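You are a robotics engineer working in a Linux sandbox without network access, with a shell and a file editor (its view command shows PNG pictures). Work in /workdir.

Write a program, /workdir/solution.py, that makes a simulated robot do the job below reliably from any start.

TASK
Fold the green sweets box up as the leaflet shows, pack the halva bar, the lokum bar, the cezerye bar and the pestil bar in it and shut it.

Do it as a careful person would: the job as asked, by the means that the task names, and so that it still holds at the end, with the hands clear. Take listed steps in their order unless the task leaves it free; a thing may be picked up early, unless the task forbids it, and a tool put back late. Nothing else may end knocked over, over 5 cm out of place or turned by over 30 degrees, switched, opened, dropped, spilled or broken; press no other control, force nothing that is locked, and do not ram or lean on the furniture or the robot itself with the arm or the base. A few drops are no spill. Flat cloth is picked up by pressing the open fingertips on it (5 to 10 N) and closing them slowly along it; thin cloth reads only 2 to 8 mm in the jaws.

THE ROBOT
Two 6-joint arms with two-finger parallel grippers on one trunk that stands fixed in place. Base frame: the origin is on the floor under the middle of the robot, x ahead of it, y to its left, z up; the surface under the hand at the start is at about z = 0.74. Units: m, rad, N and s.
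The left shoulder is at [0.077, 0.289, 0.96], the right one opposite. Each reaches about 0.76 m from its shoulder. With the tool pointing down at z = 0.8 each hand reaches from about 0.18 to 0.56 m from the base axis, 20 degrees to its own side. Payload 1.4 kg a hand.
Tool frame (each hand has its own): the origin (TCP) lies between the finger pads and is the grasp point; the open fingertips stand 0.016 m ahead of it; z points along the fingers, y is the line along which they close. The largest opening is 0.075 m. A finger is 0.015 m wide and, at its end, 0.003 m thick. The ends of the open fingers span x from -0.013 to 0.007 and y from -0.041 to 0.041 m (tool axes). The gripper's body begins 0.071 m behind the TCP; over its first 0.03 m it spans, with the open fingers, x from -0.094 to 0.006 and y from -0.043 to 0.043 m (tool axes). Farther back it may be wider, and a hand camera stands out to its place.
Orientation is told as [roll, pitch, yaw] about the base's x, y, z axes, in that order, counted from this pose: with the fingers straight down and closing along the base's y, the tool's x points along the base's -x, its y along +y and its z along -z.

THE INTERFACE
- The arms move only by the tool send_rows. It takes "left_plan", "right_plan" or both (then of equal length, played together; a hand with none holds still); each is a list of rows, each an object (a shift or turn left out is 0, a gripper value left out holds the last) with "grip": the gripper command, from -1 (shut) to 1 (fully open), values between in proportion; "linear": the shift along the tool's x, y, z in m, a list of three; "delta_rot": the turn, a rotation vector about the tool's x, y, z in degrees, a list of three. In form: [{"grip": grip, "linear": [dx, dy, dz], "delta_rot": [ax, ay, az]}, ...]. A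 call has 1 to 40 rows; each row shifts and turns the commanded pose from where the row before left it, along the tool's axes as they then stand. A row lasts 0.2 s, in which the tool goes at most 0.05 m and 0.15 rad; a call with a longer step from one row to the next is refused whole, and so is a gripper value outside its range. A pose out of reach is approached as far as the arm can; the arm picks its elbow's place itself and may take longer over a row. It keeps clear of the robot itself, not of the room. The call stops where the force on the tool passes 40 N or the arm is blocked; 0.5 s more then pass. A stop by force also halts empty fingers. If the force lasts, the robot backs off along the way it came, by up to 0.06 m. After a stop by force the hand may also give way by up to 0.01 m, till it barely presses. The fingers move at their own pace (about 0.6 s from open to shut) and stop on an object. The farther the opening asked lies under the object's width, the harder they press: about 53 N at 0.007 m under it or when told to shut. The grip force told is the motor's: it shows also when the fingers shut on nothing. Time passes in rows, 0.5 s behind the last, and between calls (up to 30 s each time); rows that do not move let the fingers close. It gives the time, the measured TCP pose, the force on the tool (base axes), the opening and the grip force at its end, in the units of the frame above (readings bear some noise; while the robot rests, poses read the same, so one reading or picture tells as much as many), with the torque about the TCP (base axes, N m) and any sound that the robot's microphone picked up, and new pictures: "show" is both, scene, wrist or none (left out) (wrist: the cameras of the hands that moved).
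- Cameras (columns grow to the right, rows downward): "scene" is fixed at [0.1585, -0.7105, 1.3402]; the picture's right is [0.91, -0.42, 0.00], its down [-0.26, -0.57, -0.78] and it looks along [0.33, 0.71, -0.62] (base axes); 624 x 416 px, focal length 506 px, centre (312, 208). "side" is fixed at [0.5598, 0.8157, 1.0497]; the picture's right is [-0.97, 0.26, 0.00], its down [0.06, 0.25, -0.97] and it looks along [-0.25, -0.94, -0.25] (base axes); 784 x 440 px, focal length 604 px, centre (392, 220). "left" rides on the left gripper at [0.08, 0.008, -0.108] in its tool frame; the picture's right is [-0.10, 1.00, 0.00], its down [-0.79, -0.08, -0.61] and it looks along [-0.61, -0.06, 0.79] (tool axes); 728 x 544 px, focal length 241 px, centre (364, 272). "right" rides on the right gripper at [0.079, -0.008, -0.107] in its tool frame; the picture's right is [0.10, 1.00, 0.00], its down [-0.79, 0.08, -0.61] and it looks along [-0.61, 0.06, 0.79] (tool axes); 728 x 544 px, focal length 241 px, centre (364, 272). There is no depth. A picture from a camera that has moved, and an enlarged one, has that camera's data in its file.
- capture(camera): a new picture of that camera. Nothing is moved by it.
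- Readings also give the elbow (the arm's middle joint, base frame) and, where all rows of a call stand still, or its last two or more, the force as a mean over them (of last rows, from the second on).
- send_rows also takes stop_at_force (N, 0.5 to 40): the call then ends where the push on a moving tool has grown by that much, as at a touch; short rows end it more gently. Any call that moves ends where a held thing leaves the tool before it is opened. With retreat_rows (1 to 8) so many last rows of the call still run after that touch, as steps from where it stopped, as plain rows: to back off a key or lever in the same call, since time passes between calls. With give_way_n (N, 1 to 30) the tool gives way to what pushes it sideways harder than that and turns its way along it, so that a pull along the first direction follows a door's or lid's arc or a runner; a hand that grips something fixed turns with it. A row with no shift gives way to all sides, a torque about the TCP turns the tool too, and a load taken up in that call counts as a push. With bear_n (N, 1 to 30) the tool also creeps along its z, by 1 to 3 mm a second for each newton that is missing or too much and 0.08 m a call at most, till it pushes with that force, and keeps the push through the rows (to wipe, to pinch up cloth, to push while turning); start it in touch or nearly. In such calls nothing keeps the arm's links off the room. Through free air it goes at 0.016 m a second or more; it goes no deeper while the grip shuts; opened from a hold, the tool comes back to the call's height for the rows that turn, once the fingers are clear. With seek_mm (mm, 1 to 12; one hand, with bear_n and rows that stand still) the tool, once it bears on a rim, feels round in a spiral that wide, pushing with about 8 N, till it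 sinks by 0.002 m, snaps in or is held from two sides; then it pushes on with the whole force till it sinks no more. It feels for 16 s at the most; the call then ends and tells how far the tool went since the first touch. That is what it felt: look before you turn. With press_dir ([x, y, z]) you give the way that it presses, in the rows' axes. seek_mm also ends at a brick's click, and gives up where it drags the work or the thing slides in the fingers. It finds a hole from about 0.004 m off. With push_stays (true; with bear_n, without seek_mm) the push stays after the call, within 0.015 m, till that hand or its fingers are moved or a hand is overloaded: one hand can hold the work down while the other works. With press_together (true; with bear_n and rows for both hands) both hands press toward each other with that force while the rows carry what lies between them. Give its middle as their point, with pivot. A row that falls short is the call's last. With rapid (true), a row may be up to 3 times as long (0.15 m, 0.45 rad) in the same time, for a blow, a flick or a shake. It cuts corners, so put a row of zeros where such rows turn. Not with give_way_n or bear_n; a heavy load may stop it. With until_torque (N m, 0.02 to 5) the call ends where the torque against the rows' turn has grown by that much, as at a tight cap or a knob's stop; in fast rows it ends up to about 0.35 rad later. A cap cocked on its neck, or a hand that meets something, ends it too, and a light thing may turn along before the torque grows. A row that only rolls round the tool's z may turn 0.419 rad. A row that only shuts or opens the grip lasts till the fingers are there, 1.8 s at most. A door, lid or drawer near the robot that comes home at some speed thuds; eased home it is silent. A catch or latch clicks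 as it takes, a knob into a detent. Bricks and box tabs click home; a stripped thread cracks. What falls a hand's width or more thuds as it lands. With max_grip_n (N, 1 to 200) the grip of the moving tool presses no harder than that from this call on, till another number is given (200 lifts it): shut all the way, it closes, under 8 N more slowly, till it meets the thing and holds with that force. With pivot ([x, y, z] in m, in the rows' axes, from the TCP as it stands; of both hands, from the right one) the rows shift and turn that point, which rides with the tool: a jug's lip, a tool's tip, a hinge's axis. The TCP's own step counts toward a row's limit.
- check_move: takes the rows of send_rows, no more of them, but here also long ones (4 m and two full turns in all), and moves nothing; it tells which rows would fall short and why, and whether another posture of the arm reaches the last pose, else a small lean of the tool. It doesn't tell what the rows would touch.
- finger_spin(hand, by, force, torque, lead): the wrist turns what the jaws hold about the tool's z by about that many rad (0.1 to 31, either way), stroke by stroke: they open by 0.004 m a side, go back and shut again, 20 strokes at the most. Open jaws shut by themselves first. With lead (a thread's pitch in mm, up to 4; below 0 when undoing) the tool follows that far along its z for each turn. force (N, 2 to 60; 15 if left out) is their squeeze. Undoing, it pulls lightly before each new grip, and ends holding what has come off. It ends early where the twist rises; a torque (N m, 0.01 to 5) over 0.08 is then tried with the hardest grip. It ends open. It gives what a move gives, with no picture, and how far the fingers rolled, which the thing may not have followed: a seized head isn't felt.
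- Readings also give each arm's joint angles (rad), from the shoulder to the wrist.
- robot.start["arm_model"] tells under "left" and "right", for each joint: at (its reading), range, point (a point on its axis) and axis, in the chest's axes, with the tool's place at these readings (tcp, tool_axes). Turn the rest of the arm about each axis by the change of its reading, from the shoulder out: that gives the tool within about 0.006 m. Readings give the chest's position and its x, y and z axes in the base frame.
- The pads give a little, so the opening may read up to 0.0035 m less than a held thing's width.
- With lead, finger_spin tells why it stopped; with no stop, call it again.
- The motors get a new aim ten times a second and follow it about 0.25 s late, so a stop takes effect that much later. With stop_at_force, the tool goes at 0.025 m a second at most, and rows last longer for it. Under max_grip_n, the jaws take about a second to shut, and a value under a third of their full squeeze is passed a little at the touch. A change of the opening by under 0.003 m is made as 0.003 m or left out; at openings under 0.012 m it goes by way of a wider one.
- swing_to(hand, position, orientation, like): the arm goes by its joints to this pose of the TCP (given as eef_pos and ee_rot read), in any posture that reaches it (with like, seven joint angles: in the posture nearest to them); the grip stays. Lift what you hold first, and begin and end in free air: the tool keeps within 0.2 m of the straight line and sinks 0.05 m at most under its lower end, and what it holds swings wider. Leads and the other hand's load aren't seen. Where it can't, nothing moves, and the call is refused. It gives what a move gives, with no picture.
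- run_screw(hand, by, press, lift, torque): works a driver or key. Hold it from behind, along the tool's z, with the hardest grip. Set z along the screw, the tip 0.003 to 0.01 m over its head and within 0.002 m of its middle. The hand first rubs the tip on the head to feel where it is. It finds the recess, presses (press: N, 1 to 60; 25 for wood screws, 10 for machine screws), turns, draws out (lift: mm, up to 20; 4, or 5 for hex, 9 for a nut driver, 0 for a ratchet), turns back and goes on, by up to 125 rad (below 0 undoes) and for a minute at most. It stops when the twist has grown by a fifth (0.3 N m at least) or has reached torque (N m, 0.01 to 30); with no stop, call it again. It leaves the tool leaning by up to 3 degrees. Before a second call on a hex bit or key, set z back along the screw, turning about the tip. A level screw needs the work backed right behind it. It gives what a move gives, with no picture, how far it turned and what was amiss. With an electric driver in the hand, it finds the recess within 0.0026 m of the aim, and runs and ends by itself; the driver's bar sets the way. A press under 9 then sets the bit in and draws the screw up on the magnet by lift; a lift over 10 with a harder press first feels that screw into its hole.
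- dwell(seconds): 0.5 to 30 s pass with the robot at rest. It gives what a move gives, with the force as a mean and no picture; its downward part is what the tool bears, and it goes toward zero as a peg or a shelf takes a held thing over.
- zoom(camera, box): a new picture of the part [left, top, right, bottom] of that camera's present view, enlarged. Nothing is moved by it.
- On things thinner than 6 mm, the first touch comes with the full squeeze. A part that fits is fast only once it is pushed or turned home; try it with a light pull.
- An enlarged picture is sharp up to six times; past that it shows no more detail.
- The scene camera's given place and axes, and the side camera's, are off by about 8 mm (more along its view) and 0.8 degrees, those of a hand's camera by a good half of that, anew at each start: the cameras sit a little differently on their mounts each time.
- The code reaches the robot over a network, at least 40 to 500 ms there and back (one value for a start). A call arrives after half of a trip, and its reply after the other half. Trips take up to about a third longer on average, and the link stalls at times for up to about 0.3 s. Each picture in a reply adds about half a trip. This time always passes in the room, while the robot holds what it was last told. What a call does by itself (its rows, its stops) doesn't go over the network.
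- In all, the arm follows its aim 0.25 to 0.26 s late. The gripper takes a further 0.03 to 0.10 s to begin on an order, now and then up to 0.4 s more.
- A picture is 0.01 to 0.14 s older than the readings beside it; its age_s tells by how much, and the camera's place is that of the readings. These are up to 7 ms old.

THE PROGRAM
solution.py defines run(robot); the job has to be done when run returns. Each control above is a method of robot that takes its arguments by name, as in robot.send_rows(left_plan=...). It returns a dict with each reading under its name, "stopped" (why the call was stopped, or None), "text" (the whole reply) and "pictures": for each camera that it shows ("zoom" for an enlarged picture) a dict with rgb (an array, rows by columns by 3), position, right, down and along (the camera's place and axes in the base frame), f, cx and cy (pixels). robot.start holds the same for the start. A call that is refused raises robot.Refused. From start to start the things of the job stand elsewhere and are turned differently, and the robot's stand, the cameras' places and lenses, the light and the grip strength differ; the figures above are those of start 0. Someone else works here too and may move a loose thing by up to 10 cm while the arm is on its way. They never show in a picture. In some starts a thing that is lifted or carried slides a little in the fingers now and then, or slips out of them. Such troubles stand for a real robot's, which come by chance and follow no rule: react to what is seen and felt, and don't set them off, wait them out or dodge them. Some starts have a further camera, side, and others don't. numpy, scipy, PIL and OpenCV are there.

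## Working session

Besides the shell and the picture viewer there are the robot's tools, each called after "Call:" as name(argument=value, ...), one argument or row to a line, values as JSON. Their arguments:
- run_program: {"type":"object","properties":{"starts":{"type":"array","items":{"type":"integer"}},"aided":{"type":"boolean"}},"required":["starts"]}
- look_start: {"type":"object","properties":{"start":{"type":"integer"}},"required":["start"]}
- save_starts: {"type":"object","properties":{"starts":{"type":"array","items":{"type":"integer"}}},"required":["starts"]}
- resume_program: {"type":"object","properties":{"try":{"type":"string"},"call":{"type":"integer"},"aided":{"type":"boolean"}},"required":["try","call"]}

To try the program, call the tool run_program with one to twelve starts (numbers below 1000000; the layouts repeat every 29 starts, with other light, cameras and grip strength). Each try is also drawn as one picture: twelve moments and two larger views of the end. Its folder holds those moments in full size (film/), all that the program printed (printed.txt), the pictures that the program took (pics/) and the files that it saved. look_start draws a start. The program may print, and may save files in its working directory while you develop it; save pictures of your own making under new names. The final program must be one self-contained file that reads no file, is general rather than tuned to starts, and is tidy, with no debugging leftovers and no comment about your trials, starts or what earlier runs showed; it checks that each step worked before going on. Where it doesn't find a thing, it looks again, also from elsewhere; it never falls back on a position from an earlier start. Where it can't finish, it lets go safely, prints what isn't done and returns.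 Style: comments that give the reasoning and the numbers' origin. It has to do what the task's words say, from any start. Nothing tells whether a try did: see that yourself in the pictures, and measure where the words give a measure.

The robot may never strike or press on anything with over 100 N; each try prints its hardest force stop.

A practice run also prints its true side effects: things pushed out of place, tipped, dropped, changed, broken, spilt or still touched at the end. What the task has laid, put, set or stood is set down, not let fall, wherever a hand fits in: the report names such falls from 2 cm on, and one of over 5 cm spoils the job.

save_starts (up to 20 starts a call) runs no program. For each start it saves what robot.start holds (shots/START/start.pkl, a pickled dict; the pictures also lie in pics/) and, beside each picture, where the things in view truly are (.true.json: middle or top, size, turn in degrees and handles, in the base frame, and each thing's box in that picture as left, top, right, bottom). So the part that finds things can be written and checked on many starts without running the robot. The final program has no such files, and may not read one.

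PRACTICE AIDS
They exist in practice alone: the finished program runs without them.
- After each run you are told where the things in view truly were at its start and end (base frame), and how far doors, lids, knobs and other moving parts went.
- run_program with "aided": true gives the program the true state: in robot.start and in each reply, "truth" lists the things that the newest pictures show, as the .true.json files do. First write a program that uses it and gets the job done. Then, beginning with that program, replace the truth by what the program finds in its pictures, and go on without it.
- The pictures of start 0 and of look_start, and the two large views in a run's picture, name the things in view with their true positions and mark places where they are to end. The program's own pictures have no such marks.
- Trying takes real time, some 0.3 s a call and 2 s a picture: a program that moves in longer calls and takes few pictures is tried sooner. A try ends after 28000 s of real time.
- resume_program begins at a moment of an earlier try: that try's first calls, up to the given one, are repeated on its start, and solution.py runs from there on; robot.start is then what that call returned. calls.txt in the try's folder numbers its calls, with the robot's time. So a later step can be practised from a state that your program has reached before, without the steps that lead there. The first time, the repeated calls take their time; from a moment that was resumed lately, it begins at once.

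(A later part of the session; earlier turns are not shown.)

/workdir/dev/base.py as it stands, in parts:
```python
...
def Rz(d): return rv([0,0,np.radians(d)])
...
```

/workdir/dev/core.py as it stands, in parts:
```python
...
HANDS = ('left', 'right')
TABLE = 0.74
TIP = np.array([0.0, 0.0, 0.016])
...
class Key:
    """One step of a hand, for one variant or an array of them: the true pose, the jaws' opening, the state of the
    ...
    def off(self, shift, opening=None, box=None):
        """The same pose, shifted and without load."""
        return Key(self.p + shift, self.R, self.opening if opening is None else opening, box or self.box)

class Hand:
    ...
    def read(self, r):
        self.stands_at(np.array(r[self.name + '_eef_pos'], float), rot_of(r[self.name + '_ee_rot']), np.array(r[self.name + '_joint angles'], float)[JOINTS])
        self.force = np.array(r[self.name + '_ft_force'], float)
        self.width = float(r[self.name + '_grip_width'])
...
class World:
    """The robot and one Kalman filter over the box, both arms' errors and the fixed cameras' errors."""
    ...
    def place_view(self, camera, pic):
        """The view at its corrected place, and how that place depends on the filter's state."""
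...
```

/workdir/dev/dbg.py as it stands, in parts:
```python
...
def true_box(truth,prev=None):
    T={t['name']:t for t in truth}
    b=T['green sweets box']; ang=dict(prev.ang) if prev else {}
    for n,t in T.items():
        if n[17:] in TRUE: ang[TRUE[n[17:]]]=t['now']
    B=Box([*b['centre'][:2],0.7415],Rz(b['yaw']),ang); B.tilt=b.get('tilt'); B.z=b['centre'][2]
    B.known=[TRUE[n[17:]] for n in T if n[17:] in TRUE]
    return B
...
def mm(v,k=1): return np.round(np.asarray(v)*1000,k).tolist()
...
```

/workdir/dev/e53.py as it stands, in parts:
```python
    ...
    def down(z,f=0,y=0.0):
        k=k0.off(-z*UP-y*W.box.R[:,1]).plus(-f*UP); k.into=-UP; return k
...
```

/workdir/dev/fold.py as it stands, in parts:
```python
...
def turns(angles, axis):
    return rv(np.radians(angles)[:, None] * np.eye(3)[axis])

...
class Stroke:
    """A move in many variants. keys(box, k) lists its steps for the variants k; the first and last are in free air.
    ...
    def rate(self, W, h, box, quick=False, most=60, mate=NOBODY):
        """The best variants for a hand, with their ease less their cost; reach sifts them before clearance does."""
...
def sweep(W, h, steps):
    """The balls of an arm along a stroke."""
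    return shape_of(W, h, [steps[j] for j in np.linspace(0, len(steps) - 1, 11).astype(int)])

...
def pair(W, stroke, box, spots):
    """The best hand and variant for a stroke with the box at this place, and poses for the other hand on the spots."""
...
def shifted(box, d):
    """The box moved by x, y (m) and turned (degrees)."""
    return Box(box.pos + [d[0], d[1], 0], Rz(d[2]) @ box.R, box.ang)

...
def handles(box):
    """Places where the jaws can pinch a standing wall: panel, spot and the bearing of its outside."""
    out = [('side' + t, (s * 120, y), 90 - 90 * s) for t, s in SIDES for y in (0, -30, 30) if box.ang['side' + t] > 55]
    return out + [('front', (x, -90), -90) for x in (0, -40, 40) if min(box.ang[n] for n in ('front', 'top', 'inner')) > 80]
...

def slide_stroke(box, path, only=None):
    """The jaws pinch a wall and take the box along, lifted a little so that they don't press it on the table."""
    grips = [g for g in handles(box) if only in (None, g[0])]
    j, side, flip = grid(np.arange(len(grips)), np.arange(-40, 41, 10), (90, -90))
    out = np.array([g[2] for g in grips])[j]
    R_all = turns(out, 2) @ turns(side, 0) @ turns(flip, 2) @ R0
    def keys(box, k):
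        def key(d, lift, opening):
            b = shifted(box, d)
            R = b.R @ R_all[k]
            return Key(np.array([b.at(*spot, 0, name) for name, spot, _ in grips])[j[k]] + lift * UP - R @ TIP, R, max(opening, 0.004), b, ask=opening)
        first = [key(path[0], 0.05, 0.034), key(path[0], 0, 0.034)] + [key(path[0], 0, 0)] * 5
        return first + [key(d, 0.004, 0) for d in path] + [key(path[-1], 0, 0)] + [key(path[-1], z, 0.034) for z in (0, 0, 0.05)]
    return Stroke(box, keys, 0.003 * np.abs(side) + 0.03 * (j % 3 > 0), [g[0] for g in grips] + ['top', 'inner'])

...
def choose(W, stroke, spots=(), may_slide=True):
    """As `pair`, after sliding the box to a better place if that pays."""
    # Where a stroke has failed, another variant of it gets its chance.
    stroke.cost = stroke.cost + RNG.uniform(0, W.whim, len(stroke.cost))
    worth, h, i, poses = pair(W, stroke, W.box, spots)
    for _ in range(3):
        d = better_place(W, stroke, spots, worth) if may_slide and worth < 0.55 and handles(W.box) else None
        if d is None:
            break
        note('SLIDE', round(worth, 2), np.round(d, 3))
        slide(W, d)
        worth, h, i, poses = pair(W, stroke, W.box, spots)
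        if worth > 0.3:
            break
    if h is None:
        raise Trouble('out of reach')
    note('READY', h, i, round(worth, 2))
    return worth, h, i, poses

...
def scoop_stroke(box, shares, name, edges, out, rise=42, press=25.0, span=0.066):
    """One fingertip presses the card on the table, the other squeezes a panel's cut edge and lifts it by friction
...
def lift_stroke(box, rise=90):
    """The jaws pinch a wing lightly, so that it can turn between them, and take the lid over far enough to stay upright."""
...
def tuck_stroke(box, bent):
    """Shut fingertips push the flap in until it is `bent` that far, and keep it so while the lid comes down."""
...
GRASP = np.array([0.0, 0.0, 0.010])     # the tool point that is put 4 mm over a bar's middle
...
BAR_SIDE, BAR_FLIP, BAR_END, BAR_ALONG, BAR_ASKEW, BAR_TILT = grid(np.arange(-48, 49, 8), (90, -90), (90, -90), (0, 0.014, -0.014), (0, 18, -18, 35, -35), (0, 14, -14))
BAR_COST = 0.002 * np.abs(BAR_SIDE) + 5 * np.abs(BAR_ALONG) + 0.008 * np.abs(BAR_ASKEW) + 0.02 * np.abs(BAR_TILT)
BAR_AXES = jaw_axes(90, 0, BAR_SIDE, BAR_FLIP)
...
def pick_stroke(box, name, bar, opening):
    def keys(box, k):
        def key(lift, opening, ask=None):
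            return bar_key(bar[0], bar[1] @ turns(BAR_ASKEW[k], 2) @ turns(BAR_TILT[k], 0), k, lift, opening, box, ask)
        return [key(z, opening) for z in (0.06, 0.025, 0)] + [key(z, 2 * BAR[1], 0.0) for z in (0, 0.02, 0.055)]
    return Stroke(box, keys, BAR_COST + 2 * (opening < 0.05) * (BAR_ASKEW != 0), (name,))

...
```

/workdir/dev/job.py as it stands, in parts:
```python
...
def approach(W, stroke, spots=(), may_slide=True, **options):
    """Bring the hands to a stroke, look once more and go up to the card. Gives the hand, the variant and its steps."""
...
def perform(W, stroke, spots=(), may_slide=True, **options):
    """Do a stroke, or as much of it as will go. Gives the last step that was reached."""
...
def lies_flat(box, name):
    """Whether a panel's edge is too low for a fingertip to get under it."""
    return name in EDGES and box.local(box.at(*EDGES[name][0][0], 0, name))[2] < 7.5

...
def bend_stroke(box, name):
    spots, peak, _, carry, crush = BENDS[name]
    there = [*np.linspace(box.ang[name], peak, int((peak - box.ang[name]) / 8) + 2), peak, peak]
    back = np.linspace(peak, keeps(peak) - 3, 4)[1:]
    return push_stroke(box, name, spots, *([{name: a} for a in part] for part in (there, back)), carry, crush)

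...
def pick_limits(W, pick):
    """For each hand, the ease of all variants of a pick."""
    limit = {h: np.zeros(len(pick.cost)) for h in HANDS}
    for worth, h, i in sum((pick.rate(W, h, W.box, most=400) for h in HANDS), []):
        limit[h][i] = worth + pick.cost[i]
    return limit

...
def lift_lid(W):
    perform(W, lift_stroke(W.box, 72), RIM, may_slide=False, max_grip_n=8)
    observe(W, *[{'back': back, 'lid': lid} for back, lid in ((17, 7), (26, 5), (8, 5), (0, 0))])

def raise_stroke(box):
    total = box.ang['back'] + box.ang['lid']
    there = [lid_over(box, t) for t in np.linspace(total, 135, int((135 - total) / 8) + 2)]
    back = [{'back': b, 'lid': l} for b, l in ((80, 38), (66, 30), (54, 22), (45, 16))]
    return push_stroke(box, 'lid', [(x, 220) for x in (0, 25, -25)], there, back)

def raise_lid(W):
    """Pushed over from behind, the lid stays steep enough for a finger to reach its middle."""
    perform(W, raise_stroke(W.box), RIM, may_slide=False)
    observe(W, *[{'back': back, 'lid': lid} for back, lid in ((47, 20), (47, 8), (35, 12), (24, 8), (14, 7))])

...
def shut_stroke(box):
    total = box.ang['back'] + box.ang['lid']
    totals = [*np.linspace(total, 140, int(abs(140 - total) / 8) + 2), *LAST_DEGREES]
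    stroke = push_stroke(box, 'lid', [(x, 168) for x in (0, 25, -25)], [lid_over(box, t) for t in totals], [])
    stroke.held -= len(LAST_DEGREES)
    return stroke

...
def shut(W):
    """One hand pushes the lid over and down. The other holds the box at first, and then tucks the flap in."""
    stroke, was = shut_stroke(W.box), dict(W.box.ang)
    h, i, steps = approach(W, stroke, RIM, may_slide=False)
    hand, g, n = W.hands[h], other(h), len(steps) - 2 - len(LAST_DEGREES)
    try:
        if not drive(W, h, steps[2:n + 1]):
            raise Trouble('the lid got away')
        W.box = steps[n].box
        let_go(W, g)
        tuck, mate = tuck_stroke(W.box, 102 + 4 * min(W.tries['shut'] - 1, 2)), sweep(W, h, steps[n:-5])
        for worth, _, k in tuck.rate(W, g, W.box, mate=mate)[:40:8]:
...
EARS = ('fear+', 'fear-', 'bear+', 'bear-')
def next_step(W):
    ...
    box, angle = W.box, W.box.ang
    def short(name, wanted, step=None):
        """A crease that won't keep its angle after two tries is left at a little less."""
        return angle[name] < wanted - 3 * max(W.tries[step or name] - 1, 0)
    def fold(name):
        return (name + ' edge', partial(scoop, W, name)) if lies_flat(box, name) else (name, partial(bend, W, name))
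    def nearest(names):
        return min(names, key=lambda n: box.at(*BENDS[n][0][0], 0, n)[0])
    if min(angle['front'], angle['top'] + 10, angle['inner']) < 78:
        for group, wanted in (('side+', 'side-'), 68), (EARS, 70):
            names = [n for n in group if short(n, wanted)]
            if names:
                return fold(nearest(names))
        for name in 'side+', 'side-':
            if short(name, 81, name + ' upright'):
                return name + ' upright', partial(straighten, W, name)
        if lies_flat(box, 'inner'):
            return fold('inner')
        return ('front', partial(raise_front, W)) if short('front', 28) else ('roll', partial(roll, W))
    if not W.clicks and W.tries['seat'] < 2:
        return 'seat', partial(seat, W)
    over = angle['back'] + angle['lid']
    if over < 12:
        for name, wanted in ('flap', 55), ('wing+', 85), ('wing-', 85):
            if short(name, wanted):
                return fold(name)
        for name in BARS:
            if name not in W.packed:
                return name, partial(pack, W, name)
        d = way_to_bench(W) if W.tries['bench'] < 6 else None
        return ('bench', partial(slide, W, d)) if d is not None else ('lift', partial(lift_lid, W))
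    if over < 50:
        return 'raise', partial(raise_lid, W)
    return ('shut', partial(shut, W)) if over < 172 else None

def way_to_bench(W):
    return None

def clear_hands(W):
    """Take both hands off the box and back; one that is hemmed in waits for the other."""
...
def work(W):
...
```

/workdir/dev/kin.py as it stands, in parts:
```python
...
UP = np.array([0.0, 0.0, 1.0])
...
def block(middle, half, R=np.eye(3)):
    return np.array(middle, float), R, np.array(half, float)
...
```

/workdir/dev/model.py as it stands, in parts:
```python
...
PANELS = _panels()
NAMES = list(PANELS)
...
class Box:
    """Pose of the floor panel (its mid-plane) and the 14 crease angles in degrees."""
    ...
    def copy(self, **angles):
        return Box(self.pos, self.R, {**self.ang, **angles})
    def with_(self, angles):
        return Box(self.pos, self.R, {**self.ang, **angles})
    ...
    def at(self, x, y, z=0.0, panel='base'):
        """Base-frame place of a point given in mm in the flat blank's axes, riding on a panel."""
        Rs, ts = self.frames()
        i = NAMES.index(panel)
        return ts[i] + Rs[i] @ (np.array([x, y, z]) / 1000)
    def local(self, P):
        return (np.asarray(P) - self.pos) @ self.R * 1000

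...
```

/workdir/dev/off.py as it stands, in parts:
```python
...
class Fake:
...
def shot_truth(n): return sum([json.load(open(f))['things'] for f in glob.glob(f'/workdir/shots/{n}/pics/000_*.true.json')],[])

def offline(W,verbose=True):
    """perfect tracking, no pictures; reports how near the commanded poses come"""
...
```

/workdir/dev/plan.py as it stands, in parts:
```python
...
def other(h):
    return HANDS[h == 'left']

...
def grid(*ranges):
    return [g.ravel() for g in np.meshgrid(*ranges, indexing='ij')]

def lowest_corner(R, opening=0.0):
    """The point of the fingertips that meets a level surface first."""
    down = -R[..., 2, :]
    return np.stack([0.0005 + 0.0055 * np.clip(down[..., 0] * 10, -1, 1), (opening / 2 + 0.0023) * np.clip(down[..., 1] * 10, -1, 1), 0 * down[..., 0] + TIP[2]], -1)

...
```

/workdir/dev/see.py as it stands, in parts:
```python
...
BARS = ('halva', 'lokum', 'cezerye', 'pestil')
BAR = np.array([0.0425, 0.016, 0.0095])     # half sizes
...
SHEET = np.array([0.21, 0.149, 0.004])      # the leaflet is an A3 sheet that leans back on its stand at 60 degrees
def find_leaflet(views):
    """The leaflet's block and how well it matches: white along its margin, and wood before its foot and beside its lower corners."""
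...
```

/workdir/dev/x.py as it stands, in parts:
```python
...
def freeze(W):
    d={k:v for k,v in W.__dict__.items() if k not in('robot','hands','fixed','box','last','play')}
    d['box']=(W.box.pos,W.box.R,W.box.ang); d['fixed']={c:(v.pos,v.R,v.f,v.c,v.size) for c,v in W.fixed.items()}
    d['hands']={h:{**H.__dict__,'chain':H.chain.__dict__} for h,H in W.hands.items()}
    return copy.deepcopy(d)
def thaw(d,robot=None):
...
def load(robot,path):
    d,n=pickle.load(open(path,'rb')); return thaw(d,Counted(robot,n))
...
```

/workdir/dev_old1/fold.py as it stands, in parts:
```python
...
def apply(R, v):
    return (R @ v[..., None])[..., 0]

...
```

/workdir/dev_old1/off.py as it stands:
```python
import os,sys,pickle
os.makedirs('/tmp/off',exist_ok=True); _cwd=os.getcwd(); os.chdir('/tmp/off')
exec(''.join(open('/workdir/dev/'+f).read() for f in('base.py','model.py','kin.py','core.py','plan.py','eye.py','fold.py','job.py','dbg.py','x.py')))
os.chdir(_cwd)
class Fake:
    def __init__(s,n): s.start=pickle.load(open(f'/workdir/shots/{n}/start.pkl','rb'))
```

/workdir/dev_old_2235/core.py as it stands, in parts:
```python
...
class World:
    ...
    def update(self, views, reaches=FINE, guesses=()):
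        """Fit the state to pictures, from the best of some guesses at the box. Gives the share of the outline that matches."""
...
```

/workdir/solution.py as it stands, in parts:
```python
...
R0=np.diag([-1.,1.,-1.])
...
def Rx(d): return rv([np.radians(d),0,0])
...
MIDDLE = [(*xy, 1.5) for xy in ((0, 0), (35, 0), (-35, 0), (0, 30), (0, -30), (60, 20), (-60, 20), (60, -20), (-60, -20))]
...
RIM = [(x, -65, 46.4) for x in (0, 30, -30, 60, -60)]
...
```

```bash
cd /workdir; cat > dev/lay.py <<'E'
exec(open('/workdir/dev/off.py').read())
S=pickle.load(open('/tmp/starts.pkl','rb')); out={}
for n in range(29):
    W=World(Fake(n)); t=shot_truth(n); W.box=true_box(t); T={x['name']:x for x in t}
    views=[W.place_view(c,W.robot.start['pictures'][c]) for c in W.cameras]
    leaf,m=find_leaflet(views)
    for b in BARS:
        x=T[b+' bar']; W.things[b]=block([*x['centre'][:2],TABLE+BAR[2]],BAR,Rz(x['yaw']))
    W.things['leaflet']=leaf
    points = [W.box.at(*1000 * p, 0, k) for k in NAMES for p in PANELS[k]['outline']] + [W.things[k][0] for k in BARS]
    points += [leaf[0] + s * SHEET[0] * leaf[1][:, 0] for s in (-1, 1)]
    W.table = cv2.convexHull(np.float32(points)[:, :2].copy())
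    out[n]=freeze(W); print(n,mm(W.box.pos[:2],0),round(W.box.yaw),'leaf',mm(leaf[0][:2],0),round(float(m),2),T['halva bar'].get('size'))
pickle.dump(out,open('/workdir/dev/lay.pkl','wb'))
E
python3 dev/lay.py
cat > dev/feas.py <<'E'
exec(open('/workdir/dev/off.py').read())
LAY=pickle.load(open('/workdir/dev/lay.pkl','rb'))
def world(n,state=None):
    W=offline(thaw(state or LAY[n]),False); g=globals(); bars={b:W.things[b] for b in BARS if b in W.things}; W.out=[]
    def look(W,cams,tries=({},)): W.box=W.box.with_(tries[0]); return []
    g['look']=look; g['snap']=lambda *a:[]
    g['find_bar']=lambda name,*a,**k:(bars[name],1.0)
    play=W.play
    def play2(commands,opening=None,rest=2,**o):
        r=play(commands,opening,rest,**o)
        for h in opening or {}:
            if o.get('max_grip_n')==6: W.hands[h].width=0.032
            elif W.hands[h].opening==0 and W.cur in BARS: W.hands[h].width=0.032
        if W.cur=='roll': W.clicks=2
        return r
    W.play=play2
    def set_down2(W,h,above,down,away):
        x=down.R[:,0]; bars[W.cur]=block([*(down.p+down.R@GRASP)[:2],TABLE+BAR[2]],BAR,Rz(np.degrees(np.arctan2(x[1],x[0])))); SD(W,h,above,down,away)
    g['set_down']=set_down2
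    def begun(W,name): W.cur=name; W.out.append('| '+name); W.states[name]=freeze2(W)
    W.states={}
    g['begun']=begun
    def note(*a):
        if a[0]=='READY': W.out.append(f'{a[1][0]}{a[3]}')
        elif a[0]=='SLIDE': W.out.append(f'S({a[2][0]*100:.0f},{a[2][1]*100:.0f},{a[2][2]:.0f})')
        elif a[0] in('TROUBLE','TUCK','out of reach'): W.out.append(' '.join(map(str,a[:2])))
        elif a[0]=='PACK': W.out.append(f'x{a[2]},{a[4]},{a[5]},{a[6]}')
    g['note']=note
    return W
SD=set_down
def freeze2(W):
    s=W.__dict__.pop('states'); d=freeze(W); W.states=s; return d
if __name__=='__main__':
    for n in map(int,sys.argv[1:]):
        W=world(n); t=time.process_time()
        try: work(W); clear_hands(W); r='OK'
        except Trouble as e: r='FAIL '+str(e)
        print(n,r,f'cpu {time.process_time()-t:.0f}',W.stat['calls'],mm(W.stat['arm'],0),mm(W.stat['trunk'],0),mm(W.box.pos[:2],0),round(W.box.yaw),' '.join(W.out),flush=True)
        pickle.dump(W.states,open(f'/tmp/off/states{n}.pkl','wb'))
E
export OMP_NUM_THREADS=1 OPENBLAS_NUM_THREADS=1; (timeout 500 python3 dev/feas.py 20 > /tmp/off/a.txt 2>&1 & timeout 500 python3 dev/feas.py 7 > /tmp/off/b.txt 2>&1; wait); cat /tmp/off/a.txt /tmp/off/b.txt
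```

```text
0 [334.0, -73.0] 21 leaf [655.0, -133.0] 0.37 [0.085, 0.032, 0.019]
1 [416.0, 61.0] 19 leaf [723.0, 114.0] 0.45 [0.085, 0.032, 0.019]
2 [333.0, -114.0] -28 leaf [667.0, -42.0] 0.39 [0.085, 0.032, 0.019]
3 [290.0, 10.0] 22 leaf [633.0, 9.0] 0.32 [0.085, 0.032, 0.019]
4 [320.0, 22.0] 20 leaf [587.0, 27.0] 0.35 [0.085, 0.032, 0.019]
5 [353.0, -21.0] -15 leaf [628.0, 3.0] 0.32 [0.085, 0.032, 0.019]
6 [464.0, -66.0] -7 leaf [750.0, -216.0] 0.34 [0.085, 0.032, 0.019]
7 [394.0, -186.0] 9 leaf [705.0, -280.0] 0.3 [0.085, 0.032, 0.019]
8 [271.0, 104.0] 28 leaf [653.0, 139.0] 0.37 [0.085, 0.032, 0.019]
9 [361.0, -109.0] -140 leaf [699.0, -104.0] 0.4 [0.085, 0.032, 0.019]
10 [274.0, -87.0] 8 leaf [587.0, -116.0] 0.3 [0.085, 0.032, 0.019]
11 [473.0, -54.0] -31 leaf [762.0, -7.0] 0.31 [0.085, 0.032, 0.019]
12 [370.0, 8.0] 1 leaf [770.0, -46.0] 0.33 [0.085, 0.032, 0.019]
13 [394.0, -130.0] -13 leaf [773.0, -91.0] 0.37 [0.085, 0.032, 0.019]
14 [413.0, -53.0] -14 leaf [714.0, -44.0] 0.37 [0.085, 0.032, 0.019]
15 [365.0, 65.0] 28 leaf [667.0, -111.0] 0.34 [0.085, 0.032, 0.019]
16 [440.0, 28.0] 2 leaf [778.0, -67.0] 0.3 [0.085, 0.032, 0.019]
17 [371.0, 39.0] 6 leaf [608.0, -10.0] 0.39 [0.085, 0.032, 0.019]
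18 [477.0, 39.0] 6 leaf [766.0, 99.0] 0.3 [0.085, 0.032, 0.019]
19 [434.0, -166.0] 13 leaf [741.0, -81.0] 0.33 [0.085, 0.032, 0.019]
20 [354.0, -71.0] 0 leaf [594.0, -95.0] 0.43 [0.085, 0.032, 0.019]
21 [339.0, -4.0] -11 leaf [642.0, -14.0] 0.36 [0.085, 0.032, 0.019]
22 [290.0, 142.0] -142 leaf [643.0, 57.0] 0.47 [0.085, 0.032, 0.019]
23 [358.0, 125.0] -167 leaf [636.0, -65.0] 0.34 [0.085, 0.032, 0.019]
24 [412.0, -51.0] -15 leaf [711.0, -91.0] 0.32 [0.085, 0.032, 0.019]
25 [417.0, -28.0] 2 leaf [733.0, 3.0] 0.42 [0.085, 0.032, 0.019]
26 [468.0, 22.0] -8 leaf [752.0, 65.0] 0.35 [0.085, 0.032, 0.019]
27 [332.0, 13.0] 3 leaf [702.0, -11.0] 0.36 [0.085, 0.032, 0.019]
28 [499.0, 122.0] 3 leaf [809.0, -23.0] 0.32 [0.085, 0.032, 0.019]
20 FAIL the step "roll" has failed again and again cpu 86 750 10.0 7.0 [334.0, -80.0] -2 | side- edge r0.4 | side- l0.2 | side+ edge r1.02 | side+ S(-2,-1,-2) r1.1 r0.72 | fear- r0.93 | bear- l0.78 | fear+ r0.97 | bear+ l0.97 | side+ upright r1.17 | side- upright r1.1 | inner edge r0.91 | front r0.84 | roll r0.98 | roll r0.98 | roll r0.98 | roll r0.95 | roll r0.98 | roll r0.95 | roll r0.98 | roll r0.95 | roll r0.95
7 FAIL the step "roll" has failed again and again cpu 60 739 9.0 13.0 [394.0, -186.0] 9 | side- edge r1.07 | side- r0.66 | side+ edge r1.13 | side+ r0.65 | bear- l0.94 | fear- r1.07 | bear+ l0.97 | fear+ r0.98 | side+ upright r1.12 | side- upright r1.21 | inner edge r0.96 | front r0.84 | roll r0.85 | roll r0.84 | roll r0.84 | roll r0.79 | roll r0.82 | roll r0.78 | roll r0.77 | roll r0.74 | roll r0.77
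```

```bash
cd /workdir; sed -i "s/if W.cur=='roll': W.clicks=2/if W.cur=='roll' and o.get('max_grip_n')==8: W.clicks+=1/" dev/feas.py
cat > dev/f1.py <<'E'
exec(open('/workdir/dev/feas.py').read().split("if __name__")[0])
for n in map(int,sys.argv[1:]):
    W=world(n); o=[]
    for name in('side+','side-'):
        a=pair(W,scoop_stroke(W.box,{name:1},name,*EDGES[name]),W.box,())
        W.box.ang[name]=14
        b=pair(W,bend_stroke(W.box,name),W.box,MIDDLE)
        W.box.ang[name]=0
        o.append(f'{name} {a[0]:.2f} {b[0]:.2f} {b[1]}')
    print(n,mm(W.box.pos[:2],0),round(W.box.yaw),*o,flush=True)
E
export OMP_NUM_THREADS=1 OPENBLAS_NUM_THREADS=1; (timeout 550 python3 dev/f1.py $(seq 0 14) > /tmp/off/a.txt 2>&1 & timeout 550 python3 dev/f1.py $(seq 15 28) > /tmp/off/b.txt 2>&1; wait); cat /tmp/off/a.txt /tmp/off/b.txt
```

```text
0 [334.0, -73.0] 21 side+ 1.12 0.79 left side- 0.37 0.11 right
1 [416.0, 61.0] 19 side+ 1.07 0.71 left side- 1.11 0.83 right
2 [333.0, -114.0] -28 side+ 1.17 0.82 right side- 1.02 0.41 left
3 [290.0, 10.0] 22 side+ 1.16 0.82 left side- -9.00 -9.00 None
4 [320.0, 22.0] 20 side+ 1.12 0.77 left side- -9.00 -9.00 None
5 [353.0, -21.0] -15 side+ 1.12 0.76 right side- 0.95 0.42 left
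6 [464.0, -66.0] -7 side+ 0.82 0.01 right side- 1.03 0.89 right
7 [394.0, -186.0] 9 side+ 1.13 0.64 right side- 1.07 0.71 right
8 [271.0, 104.0] 28 side+ 1.16 0.83 left side- -9.00 -9.00 None
9 [361.0, -109.0] -140 side+ 1.07 0.71 right side- 1.13 0.83 left
10 [274.0, -87.0] 8 side+ 1.19 0.78 left side- -9.00 -9.00 None
11 [473.0, -54.0] -31 side+ 1.02 0.68 right side- 1.08 0.89 left
12 [370.0, 8.0] 1 side+ 1.04 0.64 left side- 0.90 0.60 right
13 [394.0, -130.0] -13 side+ 1.12 0.73 right side- 1.11 0.73 right
14 [413.0, -53.0] -14 side+ 1.05 0.66 right side- 1.09 0.84 left
15 [365.0, 65.0] 28 side+ 1.15 0.82 left side- 1.15 0.48 right
16 [440.0, 28.0] 2 side+ 0.85 0.08 left side- 1.03 0.88 right
17 [371.0, 39.0] 6 side+ -9.00 -9.00 None side- 0.97 0.08 left
18 [477.0, 39.0] 6 side+ 0.18 -0.21 left side- 1.02 0.90 left
19 [434.0, -166.0] 13 side+ 0.48 0.28 right side- 1.06 0.78 right
20 [354.0, -71.0] 0 side+ 1.02 0.63 right side- 0.40 -0.09 right
21 [339.0, -4.0] -11 side+ 1.12 0.74 right side- -9.00 -0.20 left
22 [290.0, 142.0] -142 side+ 0.88 -0.21 right side- 1.16 0.85 left
23 [358.0, 125.0] -167 side+ 0.98 -0.15 right side- 1.16 0.76 left
24 [412.0, -51.0] -15 side+ 1.06 0.65 right side- 1.10 0.83 left
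25 [417.0, -28.0] 2 side+ 0.91 0.31 left side- 1.05 0.77 left
26 [468.0, 22.0] -8 side+ 0.39 -0.33 right side- 1.02 0.89 left
27 [332.0, 13.0] 3 side+ 1.12 0.75 left side- -9.00 -1.12 right
28 [499.0, 122.0] 3 side+ -9.00 -0.31 left side- 0.97 0.87 left
```

```bash
cd /workdir; cat > /tmp/sub.py <<'E'
def sub(f,a,b,n=1):
    f='/workdir/dev/'+f; s=open(f).read(); assert s.count(a)>=1,(f,a); open(f,'w').write(s.replace(a,b) if n==0 else s.replace(a,b,n))
def between_(f,a,b,new):
    f='/workdir/dev/'+f; s=open(f).read(); i=s.index(a); j=s.index(b,i) if b else len(s); open(f,'w').write(s[:i]+new+s[j:])
E
python3 - <<'E'
exec(open('/tmp/sub.py').read())
sub('fold.py','''def slide_stroke(box, path, only=None):
    """The jaws pinch a wall and take the box along, lifted a little so that they don't press it on the table."""
    grips = [g for g in handles(box) if only in (None, g[0])]
''','''def drag_stroke(box, path):
    """The open fingertips press on the floor and take the box along, since they grip it twice as well as the table does."""
    out, side, flip = grid(np.arange(0, 180, 20), np.arange(-40, 41, 10), (90, -90))
    R_all = turns(out, 2) @ turns(side, 0) @ turns(flip, 2) @ R0
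    def keys(box, k):
        def key(d, press, ahead=np.zeros(3)):
            b = shifted(box, d)
            R, pull = b.R @ R_all[k], 0.3 * ahead * [1, 1, 0] / (np.linalg.norm(ahead[:2]) + 0.001)
            return Key(b.at(0, 0, 1.5) - apply(R, lowest_corner(R) * [1, 0, 1]), R, 0.06, b, [(press * (pull - UP), TIP)])
        on = [key(path[0], press) for press in (2, 6, 12)] + [key(b, 12, b - a) for a, b in zip(path, path[1:])] + [key(path[-1], press) for press in (8, 2)]
        return [on[0].off(z * UP) for z in (0.025, 0.005)] + on + [on[-1].off(z * UP) for z in (0.006, 0.03)]
    return Stroke(box, keys, 0.003 * np.abs(side), ())

def slide_stroke(box, path, only=None):
    """The jaws pinch a wall and take the box along, lifted a little so that they don't press it on the table."""
    grips = [g for g in handles(box) if only in (None, g[0])]
    if not grips:
        return drag_stroke(box, path)
''')
sub('fold.py',"if may_slide and worth < 0.55 and handles(W.box) else None","if may_slide and worth < 0.55 else None")
between_('job.py','    def nearest(names):','    if min(angle','''    def ease_of(name):
        lifted = box.with_({name: max(angle[name], 14)})
        return pair(W, bend_stroke(lifted, name), lifted, MIDDLE)[0] + 0.3 * (not lies_flat(box, name))
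''')
between_('job.py',"        for group, wanted in (('side+'","        for name in 'side+', 'side-':","""        sides = [n for n in ('side+', 'side-') if short(n, 68)]
        if sides:
            return fold(max(sides, key=ease_of) if len(sides) > 1 else sides[0])
        for name in EARS:
            if short(name, 70):
                return fold(name)
""")
E
export OMP_NUM_THREADS=1 OPENBLAS_NUM_THREADS=1; (timeout 550 python3 dev/feas.py 20 17 > /tmp/off/a.txt 2>&1 & timeout 550 python3 dev/feas.py 7 23 > /tmp/off/b.txt 2>&1; wait); cat /tmp/off/a.txt /tmp/off/b.txt
```

```text
20 OK cpu 205 746 -7.0 13.0 [356.0, -69.0] -17 | side+ edge r1.02 | side+ r0.58 | side- edge S(2,-0,-0) r1.12 r0.98 | side- S(1,-0,2) r1.09 l0.61 | fear+ S(-4,1,-2) r1.12 r1.01 | fear- r0.94 | bear+ l0.89 | bear- l0.9 | side+ upright r1.17 | side- upright r1.12 | inner edge r0.91 | front r0.84 | roll r0.99 | flap edge l1.19 | flap l0.87 | wing+ edge l1.17 | wing+ l0.77 | wing- edge S(0,-0,-8) r1.17 r0.97 | wing- S(2,1,-9) r1.18 l0.79 | halva l0.58 x20,-8,-35,0 | lokum l0.96 x60,-24,0,0 | cezerye r0.65 x-20,0,-35,0 | pestil r1.06 x-60,0,0,0 | lift l0.92 | raise l-0.66 | shut l0.95 TUCK 1.1
17 OK cpu 151 705 6.0 1.0 [341.0, 40.0] -5 | side- edge l0.97 | side- r0.59 | side+ edge S(-1,1,-1) l1.21 l0.98 | side+ l0.57 | fear+ r0.9 | fear- r0.95 | bear+ l0.97 | bear- l0.87 | side+ upright l1.12 | side- upright l1.21 | inner edge r0.96 | front r0.87 | roll S(-2,-1,-9) r1.16 r0.91 | flap edge l1.18 | flap l0.88 | wing+ edge l1.02 | wing+ l0.71 | wing- edge l0.57 | wing- l0.61 | halva l1.06 x60,0,0,0 | lokum l1.16 x20,8,0,0 | cezerye r1.18 x-20,-8,0,0 | pestil r0.05 x-60,8,18,14 | lift l1.04 | raise l-0.44 | shut l0.94 TUCK 1.12
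7 OK cpu 138 671 4.0 13.0 [394.0, -186.0] 9 | side- edge r1.07 | side- r0.73 | side+ edge r1.13 | side+ r0.63 | fear+ r1.02 | fear- r1.07 | bear+ l0.97 | bear- l0.94 | side+ upright r1.12 | side- upright r1.21 | inner edge r0.96 | front r0.86 | roll r0.85 | flap edge r1.13 | flap l0.89 | wing+ edge l1.09 | wing+ l0.76 | wing- edge l1.07 | wing- l0.65 | halva r0.89 x60,-24,0,0 | lokum l0.8 x20,40,-18,0 | cezerye r1.18 x-20,-8,0,0 | pestil r1.06 x-60,0,0,0 | lift TROUBLE out of reach | lift l0.11 out of reach left out of reach left | raise TROUBLE out of reach | raise TROUBLE out of reach | raise l-0.41 | shut l0.95 TUCK 1.07
23 FAIL the step "pestil" has failed again and again cpu 179 580 20.0 11.0 [404.0, 101.0] 146 | side- edge l1.16 | side- l0.8 | side+ edge l0.98 | side+ S(4,-2,-8) l1.12 l0.78 | fear+ l1.02 | fear- l0.94 | bear+ r0.95 | bear- r0.93 | side+ upright l1.21 | side- upright l1.12 | inner edge l0.96 | front l0.88 | roll l0.88 | flap edge r1.14 | flap r0.87 | wing+ edge r1.1 | wing+ r0.83 | wing- edge r0.75 | wing- S(1,0,-39) l1.16 r0.85 | halva l1.06 x-60,0,0,0 | lokum l0.78 x-20,0,0,14 | cezerye r1.13 x20,-24,0,0 | pestil TROUBLE out of reach | pestil TROUBLE out of reach | pestil TROUBLE out of reach | pestil TROUBLE out of reach | pestil TROUBLE out of reach | pestil TROUBLE out of reach | pestil TROUBLE out of reach | pestil TROUBLE out of reach | pestil TROUBLE out of reach
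```

```bash
cd /workdir; cat > dev/f2.py <<'E'
exec(open('/workdir/dev/feas.py').read().split("if __name__")[0])
W=world(20,pickle.load(open('/tmp/off/states20.pkl','rb'))['lift'])
W.things={'leaflet':block((0.587+0.075,0,0.87),(0.5,0.149,0.004),Rz(-90)@Rx(60))}
ang=dict(W.box.ang); ang.update({'wing+':90,'wing-':90,'flap':72})
for yaw in map(int,sys.argv[1:]):
  for x in (0.32,0.36,0.40):
    o=[]
    for y in (-0.12,-0.06,0,0.06):
        W.box=b=Box((x,y,0.7415),Rz(yaw),ang)
        a=pair(W,lift_stroke(b,72),b,RIM)
        if a[0]<0: o.append(f'{y:+.2f}: -'); continue
        W.box=b=b.copy(back=17,lid=7); r=pair(W,raise_stroke(b),b,RIM)
        W.box=b=b.copy(back=47,lid=20); st=shut_stroke(b); s=pair(W,st,b,RIM); t=[(-9,)]
        if s[1]:
            steps=st.steps(b,s[2]); n=len(steps)-2-len(LAST_DEGREES); W.box=b=steps[n].box
            t=tuck_stroke(b,102).rate(W,other(s[1]),b,mate=sweep(W,s[1],steps[n:-5])) or t
        o.append(f'{y:+.2f}: {a[0]:.1f}{str(a[1])[0]} {r[0]:.1f}{str(r[1])[0]} {s[0]:.1f}{str(s[1])[0]} {t[0][0]:.1f}')
    print(yaw,x,' | '.join(o),flush=True)
E
export OMP_NUM_THREADS=1 OPENBLAS_NUM_THREADS=1; (timeout 570 python3 dev/f2.py 0 -20 -45 -70 > /tmp/off/a.txt 2>&1 & timeout 570 python3 dev/f2.py 20 45 70 90 > /tmp/off/b.txt 2>&1; wait); cat /tmp/off/a.txt /tmp/off/b.txt
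```

```text
0 0.32 -0.12: 0.2l -0.4l 0.9l 1.1 | -0.06: 0.3l -0.4l 0.9l 1.1 | +0.00: 0.9l -0.0l 0.9l 1.1 | +0.06: 1.0l -0.1l 0.9l 1.1
0 0.36 -0.12: 0.3l -0.0l 1.0l 1.1 | -0.06: 0.9l -0.4l 0.9l 1.1 | +0.00: 1.0l -0.1l 0.9l 1.1 | +0.06: 1.0l -0.1l 0.9l 1.1
0 0.4 -0.12: 0.9l 0.0l 1.0l 1.1 | -0.06: 0.8l -0.9l 0.9l 1.1 | +0.00: 1.0l -0.6l 0.9l 1.1 | +0.06: 1.0l 0.0l 0.9l 1.1
-20 0.32 -0.12: 0.5r -0.4l 0.9l 1.1 | -0.06: 0.9l -0.1l 0.9l 1.0 | +0.00: 1.0l -0.4l 0.9l 1.1 | +0.06: 1.0l -0.5l 0.9l 1.1
-20 0.36 -0.12: 0.9l -0.0l 0.9l 1.1 | -0.06: 1.0l -0.3l 0.9l 1.1 | +0.00: 1.0l -0.1l 0.9l 1.1 | +0.06: 1.0l -0.7l 0.9l 1.1
-20 0.4 -0.12: 0.9l -0.7l 0.9l 1.1 | -0.06: 1.0l -0.4l 0.9l 1.0 | +0.00: 1.0l -0.7l 0.9l 1.1 | +0.06: 1.0l -0.0l 0.9l 1.1
-45 0.32 -0.12: 1.0r -9.0N 0.9l 1.0 | -0.06: 1.0l -9.0N 0.9l 1.0 | +0.00: 1.0l -9.0N 0.9l 1.0 | +0.06: 1.0l -9.0N 0.9l 1.1
20 0.32 -0.12: 0.2l -9.0N 0.9l 1.1 | -0.06: 0.9l -0.2l 0.8l 1.1 | +0.00: 0.9l -0.5l 0.9l 1.1 | +0.06: 1.0l -9.0N 0.9l 1.1
20 0.36 -0.12: - | -0.06: 0.6l -0.6l 0.9l 1.1 | +0.00: 0.9l -0.1l 0.9l 1.1 | +0.06: 0.9l -0.4l 0.9l 1.1
20 0.4 -0.12: 0.2l -0.5l 1.0l 1.0 | -0.06: - | +0.00: 0.7l -0.3l 0.9l 1.1 | +0.06: 1.0l -0.4l 0.9l 1.1
45 0.32 -0.12: - | -0.06: - | +0.00: - | +0.06: 0.6l -9.0N 0.3l 1.0
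45 0.36 -0.12: - | -0.06: - | +0.00: 0.9l -9.0N 0.8l 1.0 | +0.06: 0.9l -9.0N 0.8l 1.0
45 0.4 -0.12: 0.4r -9.0N 0.9l 1.0 | -0.06: 0.8l -9.0N 0.9l 1.0 | +0.00: 0.9l -9.0N 0.9l 1.0 | +0.06: 0.9l -9.0N 0.9l 1.0
70 0.32 -0.12: - | -0.06: - | +0.00: - | +0.06: 0.2l -9.0N -9.0N -9.0
70 0.36 -0.12: - | -0.06: - | +0.00: - | +0.06: -
70 0.4 -0.12: 0.2r -9.0N 0.3l 0.5 | -0.06: 0.2r -9.0N -9.0N -9.0 | +0.00: 0.3r -9.0N 0.2l 0.4 | +0.06: 0.3r -9.0N -9.0N -9.0
90 0.32 -0.12: - | -0.06: - | +0.00: - | +0.06: -
90 0.36 -0.12: 0.2r -9.0N -9.0N -9.0 | -0.06: 0.2r -9.0N -9.0N -9.0 | +0.00: 0.1l -9.0N -9.0N -9.0 | +0.06: 0.2l -9.0N -9.0N -9.0
90 0.4 -0.12: - | -0.06: - | +0.00: - | +0.06: -
```

```bash
cd /workdir; cat > dev/f3.py <<'E'
exec(open('/workdir/dev/feas.py').read().split("if __name__")[0])
W=world(20,pickle.load(open('/tmp/off/states20.pkl','rb'))['lift'])
W.things={'leaflet':block((0.587+0.075,0,0.87),(0.5,0.149,0.004),Rz(-90)@Rx(60))}
ang=dict(W.box.ang); ang.update({'wing+':90,'wing-':90,'flap':72})
b0=Box((0.37,0.02,0.7415),Rz(-8),ang)
for rise in (72,85,100,110):
    W.box=b=b0; st=lift_stroke(b,rise); a=pair(W,st,b,RIM); print('lift',rise,round(a[0],2),a[1],[ (s.R[:,2]@b.R).round(2) for s in st.steps(b,a[2])[0:21:20]] if a[1] else '')
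for back,lid in ((14,7),(22,7),(30,7),(36,8)):
    W.box=b=b0.copy(back=back,lid=lid); st=raise_stroke(b); r=pair(W,st,b,RIM); print('raise',back,lid,round(r[0],2),r[1],(st.bound>0.5).sum(),np.sort(st.cost[st.bound>0.5])[:5].round(2))
    if r[1]:
        ks=st.keys(b,np.array([r[2]])); print('   ',[round(float(np.ravel(k.cost)[0]),2) for k in ks][2:14],(ks[2].R[0][:,2]@b.R).round(2),(ks[2].R[0][:,0]@b.R).round(2),b.local(ks[2].p[0]+ks[2].R[0]@TIP).round())
E
export OMP_NUM_THREADS=1 OPENBLAS_NUM_THREADS=1; python3 dev/f3.py; grep -n -i "lift\|READY\|truth\|TRUE" runs/078_start20/log.txt | tail -12 | cut -c1-220; grep -n " s " runs/078_start20/log.txt | tail -12 | cut -c1-200
```

```text
lift 72 1.03 left [array([-0.  , -0.34, -0.94]), array([-0.  ,  0.47, -0.88])]
lift 85 0.98 left [array([ 0.  , -0.5 , -0.87]), array([-0.  ,  0.45, -0.89])]
lift 100 -9 None 
lift 110 0.2 left [array([-0.  , -0.17, -0.98]), array([ 0.  ,  0.57, -0.82])]
raise 14 7 -0.81 left 0 []
    [0.85, 0.85, 0.84, 0.84, 0.86, 0.0, 0.0, 0.0, 0.0, 0.0, 0.0, 0.0] [ 0.22 -0.74 -0.63] [-0.2  -0.67  0.72] [  0. 221.  41.]
raise 22 7 0.02 left 1 [3.67]
    [0.01, 0.0, 0.0, 0.0, 0.0, 0.0, 0.0, 0.0, 0.0, 0.0, 0.0, 0.0] [ 0.1  -0.86 -0.51] [-0.95  0.06 -0.29] [  0. 210.  62.]
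raise 30 7 -0.04 left 8 [0.18 6.66 7.1  7.12 7.16]
    [0.14, 0.11, 0.07, 0.03, 0.0, 0.0, 0.0, 0.0, 0.0, 0.0, 0.0, 0.0] [ 0.13 -0.43 -0.89] [-0.77 -0.61  0.19] [ -0. 206.  82.]
raise 36 8 0.2 left 10 [0.86 4.3  4.48 5.9  6.  ]
    [0.0, 0.0, 0.0, 0.0, 0.0, 0.0, 0.0, 0.0, 0.0, 0.0, 0.0, 0.0] [ 0.29 -0.84 -0.45] [-0.88 -0.42  0.21] [  0. 186.  98.]
107:TRUE  948 flap 78.1 side+ 89.1 bear+ 80.5 wing+ 93.9 side- 89.5 bear- 75.5 [354.0, -76.0] -9 0
110:READY left 10 1.08
115:READY left 10 1.08
120:READY left 1447 0.63
135:TRUE  1060 inner 93.7 flap 78.0 side+ 89.0 bear+ 80.5 wing+ 93.8 side- 89.5 bear- 75.5 wing- 58.0 [362.0, -77.0] -9 0
137:READY left 606 0.93
141:TRUE  1094 inner 93.7 flap 78.0 side+ 89.0 bear+ 80.5 wing+ 93.8 side- 89.5 bear- 75.5 wing- 90.6 [362.0, -77.0] -9 0
143:READY left 147 0.8
149:TRUE  1131 front 89.4 top 82.3 inner 96.7 back 14.4 lid 9.2 flap 78.0 side+ 88.7 fear+ 89.7 bear+ 81.1 wing- 89.8 [360.0, -78.0] -9 0
150:SAVE lifted call 1131 t 1256.0
151:READY left 126 0.06
214:TRUE  1284 front 89.4 top 82.7 inner 96.3 back 84.0 lid 70.7 flap -20.9 side+ 89.8 bear+ 89.1 wing+ 93.6 fear- 89.6 wing- 89.8 [364.0, -68.0] -12 0
202: s 136 [-34.0, 54.0] w1 lag [2.0, 3.0, -9.0] P [-0.0, -2.0, -8.0] lid 87 flap 10 bear+ 90 [-0.0, 10.0] 0
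203: s 137 [-34.0, 52.0] w1 lag [2.0, 4.0, -8.0] P [-0.0, -4.0, -12.0] lid 87 flap 9 bear+ 90 [-0.0, 10.0] 0
204: s 138 [-34.0, 51.0] w1 lag [3.0, 4.0, -7.0] P [-0.0, -5.0, -17.0] lid 88 flap -2 bear+ 90 [-0.0, 10.0] 0
205: s 139 [-35.0, 46.0] w1 lag [3.0, 4.0, -2.0] P [-0.0, -7.0, -22.0] lid 91 flap -58 bear+ 90 [-0.0, 10.0] 0
206: s 140 [-35.0, 39.0] w0 lag [4.0, 5.0, 5.0] P [-0.0, -8.0, -26.0] lid 94 flap -82 bear+ 90 [-0.0, 9.0] 0
207: s 141 [-34.0, 41.0] w0 lag [2.0, 4.0, 3.0] P [-0.0, -4.0, -12.0] lid 94 flap -82 bear+ 90 [-0.0, 9.0] 0
208: s 142 [-34.0, 43.0] w0 lag [2.0, 3.0, 1.0] P [-0.0, -2.0, -6.0] lid 94 flap -81 bear+ 90 [-0.0, 9.0] 0
209: s 143 [-33.0, 44.0] w0 lag [1.0, 3.0, 1.0] P [-0.0, -0.0, -1.0] lid 95 flap -77 bear+ 89 [1.0, 8.0] 0
210: s 144 [-32.0, 47.0] w0 lag [1.0, 2.0, 6.0] P [0.0, 0.0, 0.0] back 87 lid 95 flap -62 bear+ 89 [0.0, 8.0] 0
211: s 145 [-34.0, 56.0] w0 lag [1.0, 4.0, 2.0] P [0.0, 0.0, 0.0] back 87 lid 90 flap -21 bear+ 89 [0.0, 8.0] 0
212: s 146 [-32.0, 76.0] w0 lag [3.0, 2.0, -3.0] P [0.0, 0.0, 0.0] back 86 lid 81 flap -21 [0.0, 8.0] 0
213: s 147 [-31.0, 102.0] w0 lag [2.0, 1.0, -4.0] P [0.0, 0.0, 0.0] back 84 lid 71 flap -21 [0.0, 6.0] 0
```

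```bash
cd /workdir; python3 - <<'E'
exec(open('/tmp/sub.py').read())
sub('job.py',"for x in (0, 25, -25)], there, back)\n\ndef raise_lid","for x in (0, 25, -25)], there, back, touching=('flap',))\n\ndef raise_lid")
E
export OMP_NUM_THREADS=1 OPENBLAS_NUM_THREADS=1; sed -i 's/for rise in (72,85,100,110)/for rise in (90,95)/' dev/f3.py; cat >> dev/f3.py <<'E'
    if r[1]:
        for s in st.steps(b,r[2])[::3]: print('      ',round(s.box.ang['back']+s.box.ang['lid']),why(W,r[1],s,st.touching))
E
python3 dev/f3.py
```

```text
lift 90 0.95 left [array([ 0.  , -0.5 , -0.87]), array([-0.  ,  0.51, -0.86])]
lift 95 0.24 left [array([ 0.,  0., -1.]), array([ 0.  ,  0.62, -0.78])]
raise 14 7 0.84 left 564 [0.16 0.17 0.17 0.18 0.18]
    [0.1, 0.07, 0.03, 0.0, 0.0, 0.0, 0.0, 0.0, 0.0, 0.0, 0.0, 0.0] [ 0.06 -0.75 -0.66] [-0.99 -0.1   0.03] [  0. 218.  41.]
       21 room0:1.60#3 flap0:6.45#74
       29 room0:1.52#3 flap0:2.71#70
       51 room0:1.56#3 flap0:3.63#70
       74 room0:1.66#3 flap0:4.23#70
       97 room0:1.83#3 flap0:4.61#70
       120 room0:2.02#4 lid0:5.10#70
       118 room0:1.99#4 lid0:5.06#70
       61 room0:1.59#3 flap0:3.97#70
raise 22 7 0.9 left 764 [0.14 0.15 0.15 0.15 0.16]
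    [0.15, 0.12, 0.08, 0.05, 0.02, 0.0, 0.0, 0.0, 0.0, 0.0, 0.0, 0.0] [ 0.18 -0.51 -0.84] [-0.66 -0.7   0.28] [  0. 217.  62.]
       29 room0:2.31#3 flap0:6.31#74
       37 room0:2.35#3 flap0:2.66#70
       59 room0:2.51#3 flap0:3.71#70
       82 room0:2.70#3 flap0:4.16#70
       105 room0:2.86#3 flap0:4.54#70
       127 room0:2.97#5 lid0:5.02#70
       96 room0:2.79#3 flap0:4.34#70
       61 room0:2.51#3 flap0:4.35#70
raise 30 7 0.95 left 1028 [0.11 0.11 0.12 0.12 0.13]
    [0.09, 0.05, 0.02, 0.0, 0.0, 0.0, 0.0, 0.0, 0.0, 0.0, 0.0, 0.0] [ 0.1  -0.57 -0.81] [-0.89 -0.42  0.19] [ -0. 203.  82.]
       37 room0:2.18#3 flap0:6.86#74
       45 room0:2.18#3 flap0:3.20#70
       67 room0:2.23#3 flap0:4.02#70
       90 room0:2.34#3 flap0:4.33#70
       112 room0:2.45#3 lid0:4.87#70
       135 room0:2.55#3 lid0:5.32#70
       76 room0:2.26#3 flap0:4.20#70
       61 room0:2.21#3 flap0:8.18#74
raise 36 8 0.98 left 1179 [0.1 0.1 0.1 0.1 0.1]
    [0.07, 0.03, 0.0, 0.0, 0.0, 0.0, 0.0, 0.0, 0.0, 0.0, 0.0, 0.0] [ 0.13 -0.54 -0.83] [-0.8  -0.56  0.23] [ -0. 192.  98.]
       44 room0:2.26#3 flap0:7.24#74
       52 room0:2.30#3 flap0:3.51#70
       74 room0:2.43#3 flap0:4.16#70
       97 room0:2.59#3 flap0:4.45#70
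       120 room0:2.73#3 lid0:4.95#70
       118 room0:2.71#3 lid0:4.92#70
       61 room0:2.34#3 flap0:3.82#70
```

```bash
cd /workdir; python3 - <<'E'
exec(open('/tmp/sub.py').read())
sub('job.py',"perform(W, lift_stroke(W.box, 72), RIM, may_slide=False, max_grip_n=8)","perform(W, lift_stroke(W.box, 85), RIM, max_grip_n=8)")
sub('job.py',"((17, 7), (26, 5), (8, 5), (0, 0))","((22, 8), (32, 5), (12, 7), (0, 0))")
sub('job.py',"perform(W, raise_stroke(W.box), RIM, may_slide=False)","perform(W, raise_stroke(W.box), RIM)")
sub('job.py',"approach(W, stroke, RIM, may_slide=False)","approach(W, stroke, RIM)")
sub('job.py',"""        d = way_to_bench(W) if W.tries['bench'] < 6 else None
        return ('bench', partial(slide, W, d)) if d is not None else ('lift', partial(lift_lid, W))
""","""        return 'lift', partial(lift_lid, W)
""")
sub('job.py',"""def way_to_bench(W):
    return None

""","")
sub('fold.py',"0.008 * np.abs(BAR_ASKEW) + 0.02 * np.abs(BAR_TILT)","0.016 * np.abs(BAR_ASKEW) + 0.035 * np.abs(BAR_TILT)")
E
cat > dev/f4.py <<'E'
exec(open('/workdir/dev/feas.py').read().split("if __name__")[0])
for n in range(29):
    W=world(n); o=[]
    for name in BARS:
        bar=W.things[name]
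        lim=pick_limits(W,pick_stroke(W.box,name,bar,0.068))
        w,h=max(((np.where(lim[h]>0,lim[h]-BAR_COST,-9)).max(),h) for h in HANDS); i=np.argmax(np.where(lim[h]>0,lim[h]-BAR_COST,-9))
        if w<0.6: o.append(f'{name} {mm(bar[0][:2],0)} {np.degrees(np.arctan2(bar[1][1,0],bar[1][0,0])):.0f} {w:.2f}{h[0]} ease {lim[h][i]:.2f} {BAR_SIDE[i]},{BAR_ASKEW[i]},{BAR_TILT[i]}')
    if o: print(n,*o,flush=True)
E
export OMP_NUM_THREADS=1 OPENBLAS_NUM_THREADS=1; time python3 dev/f4.py
```

```text
19 pestil [662.0, -386.0] 99 0.35r ease 1.06 40,35,0
26 halva [643.0, 425.0] 109 0.30l ease 1.01 40,35,0
real	0m27.914s
user	0m27.623s
sys	0m0.288s
```

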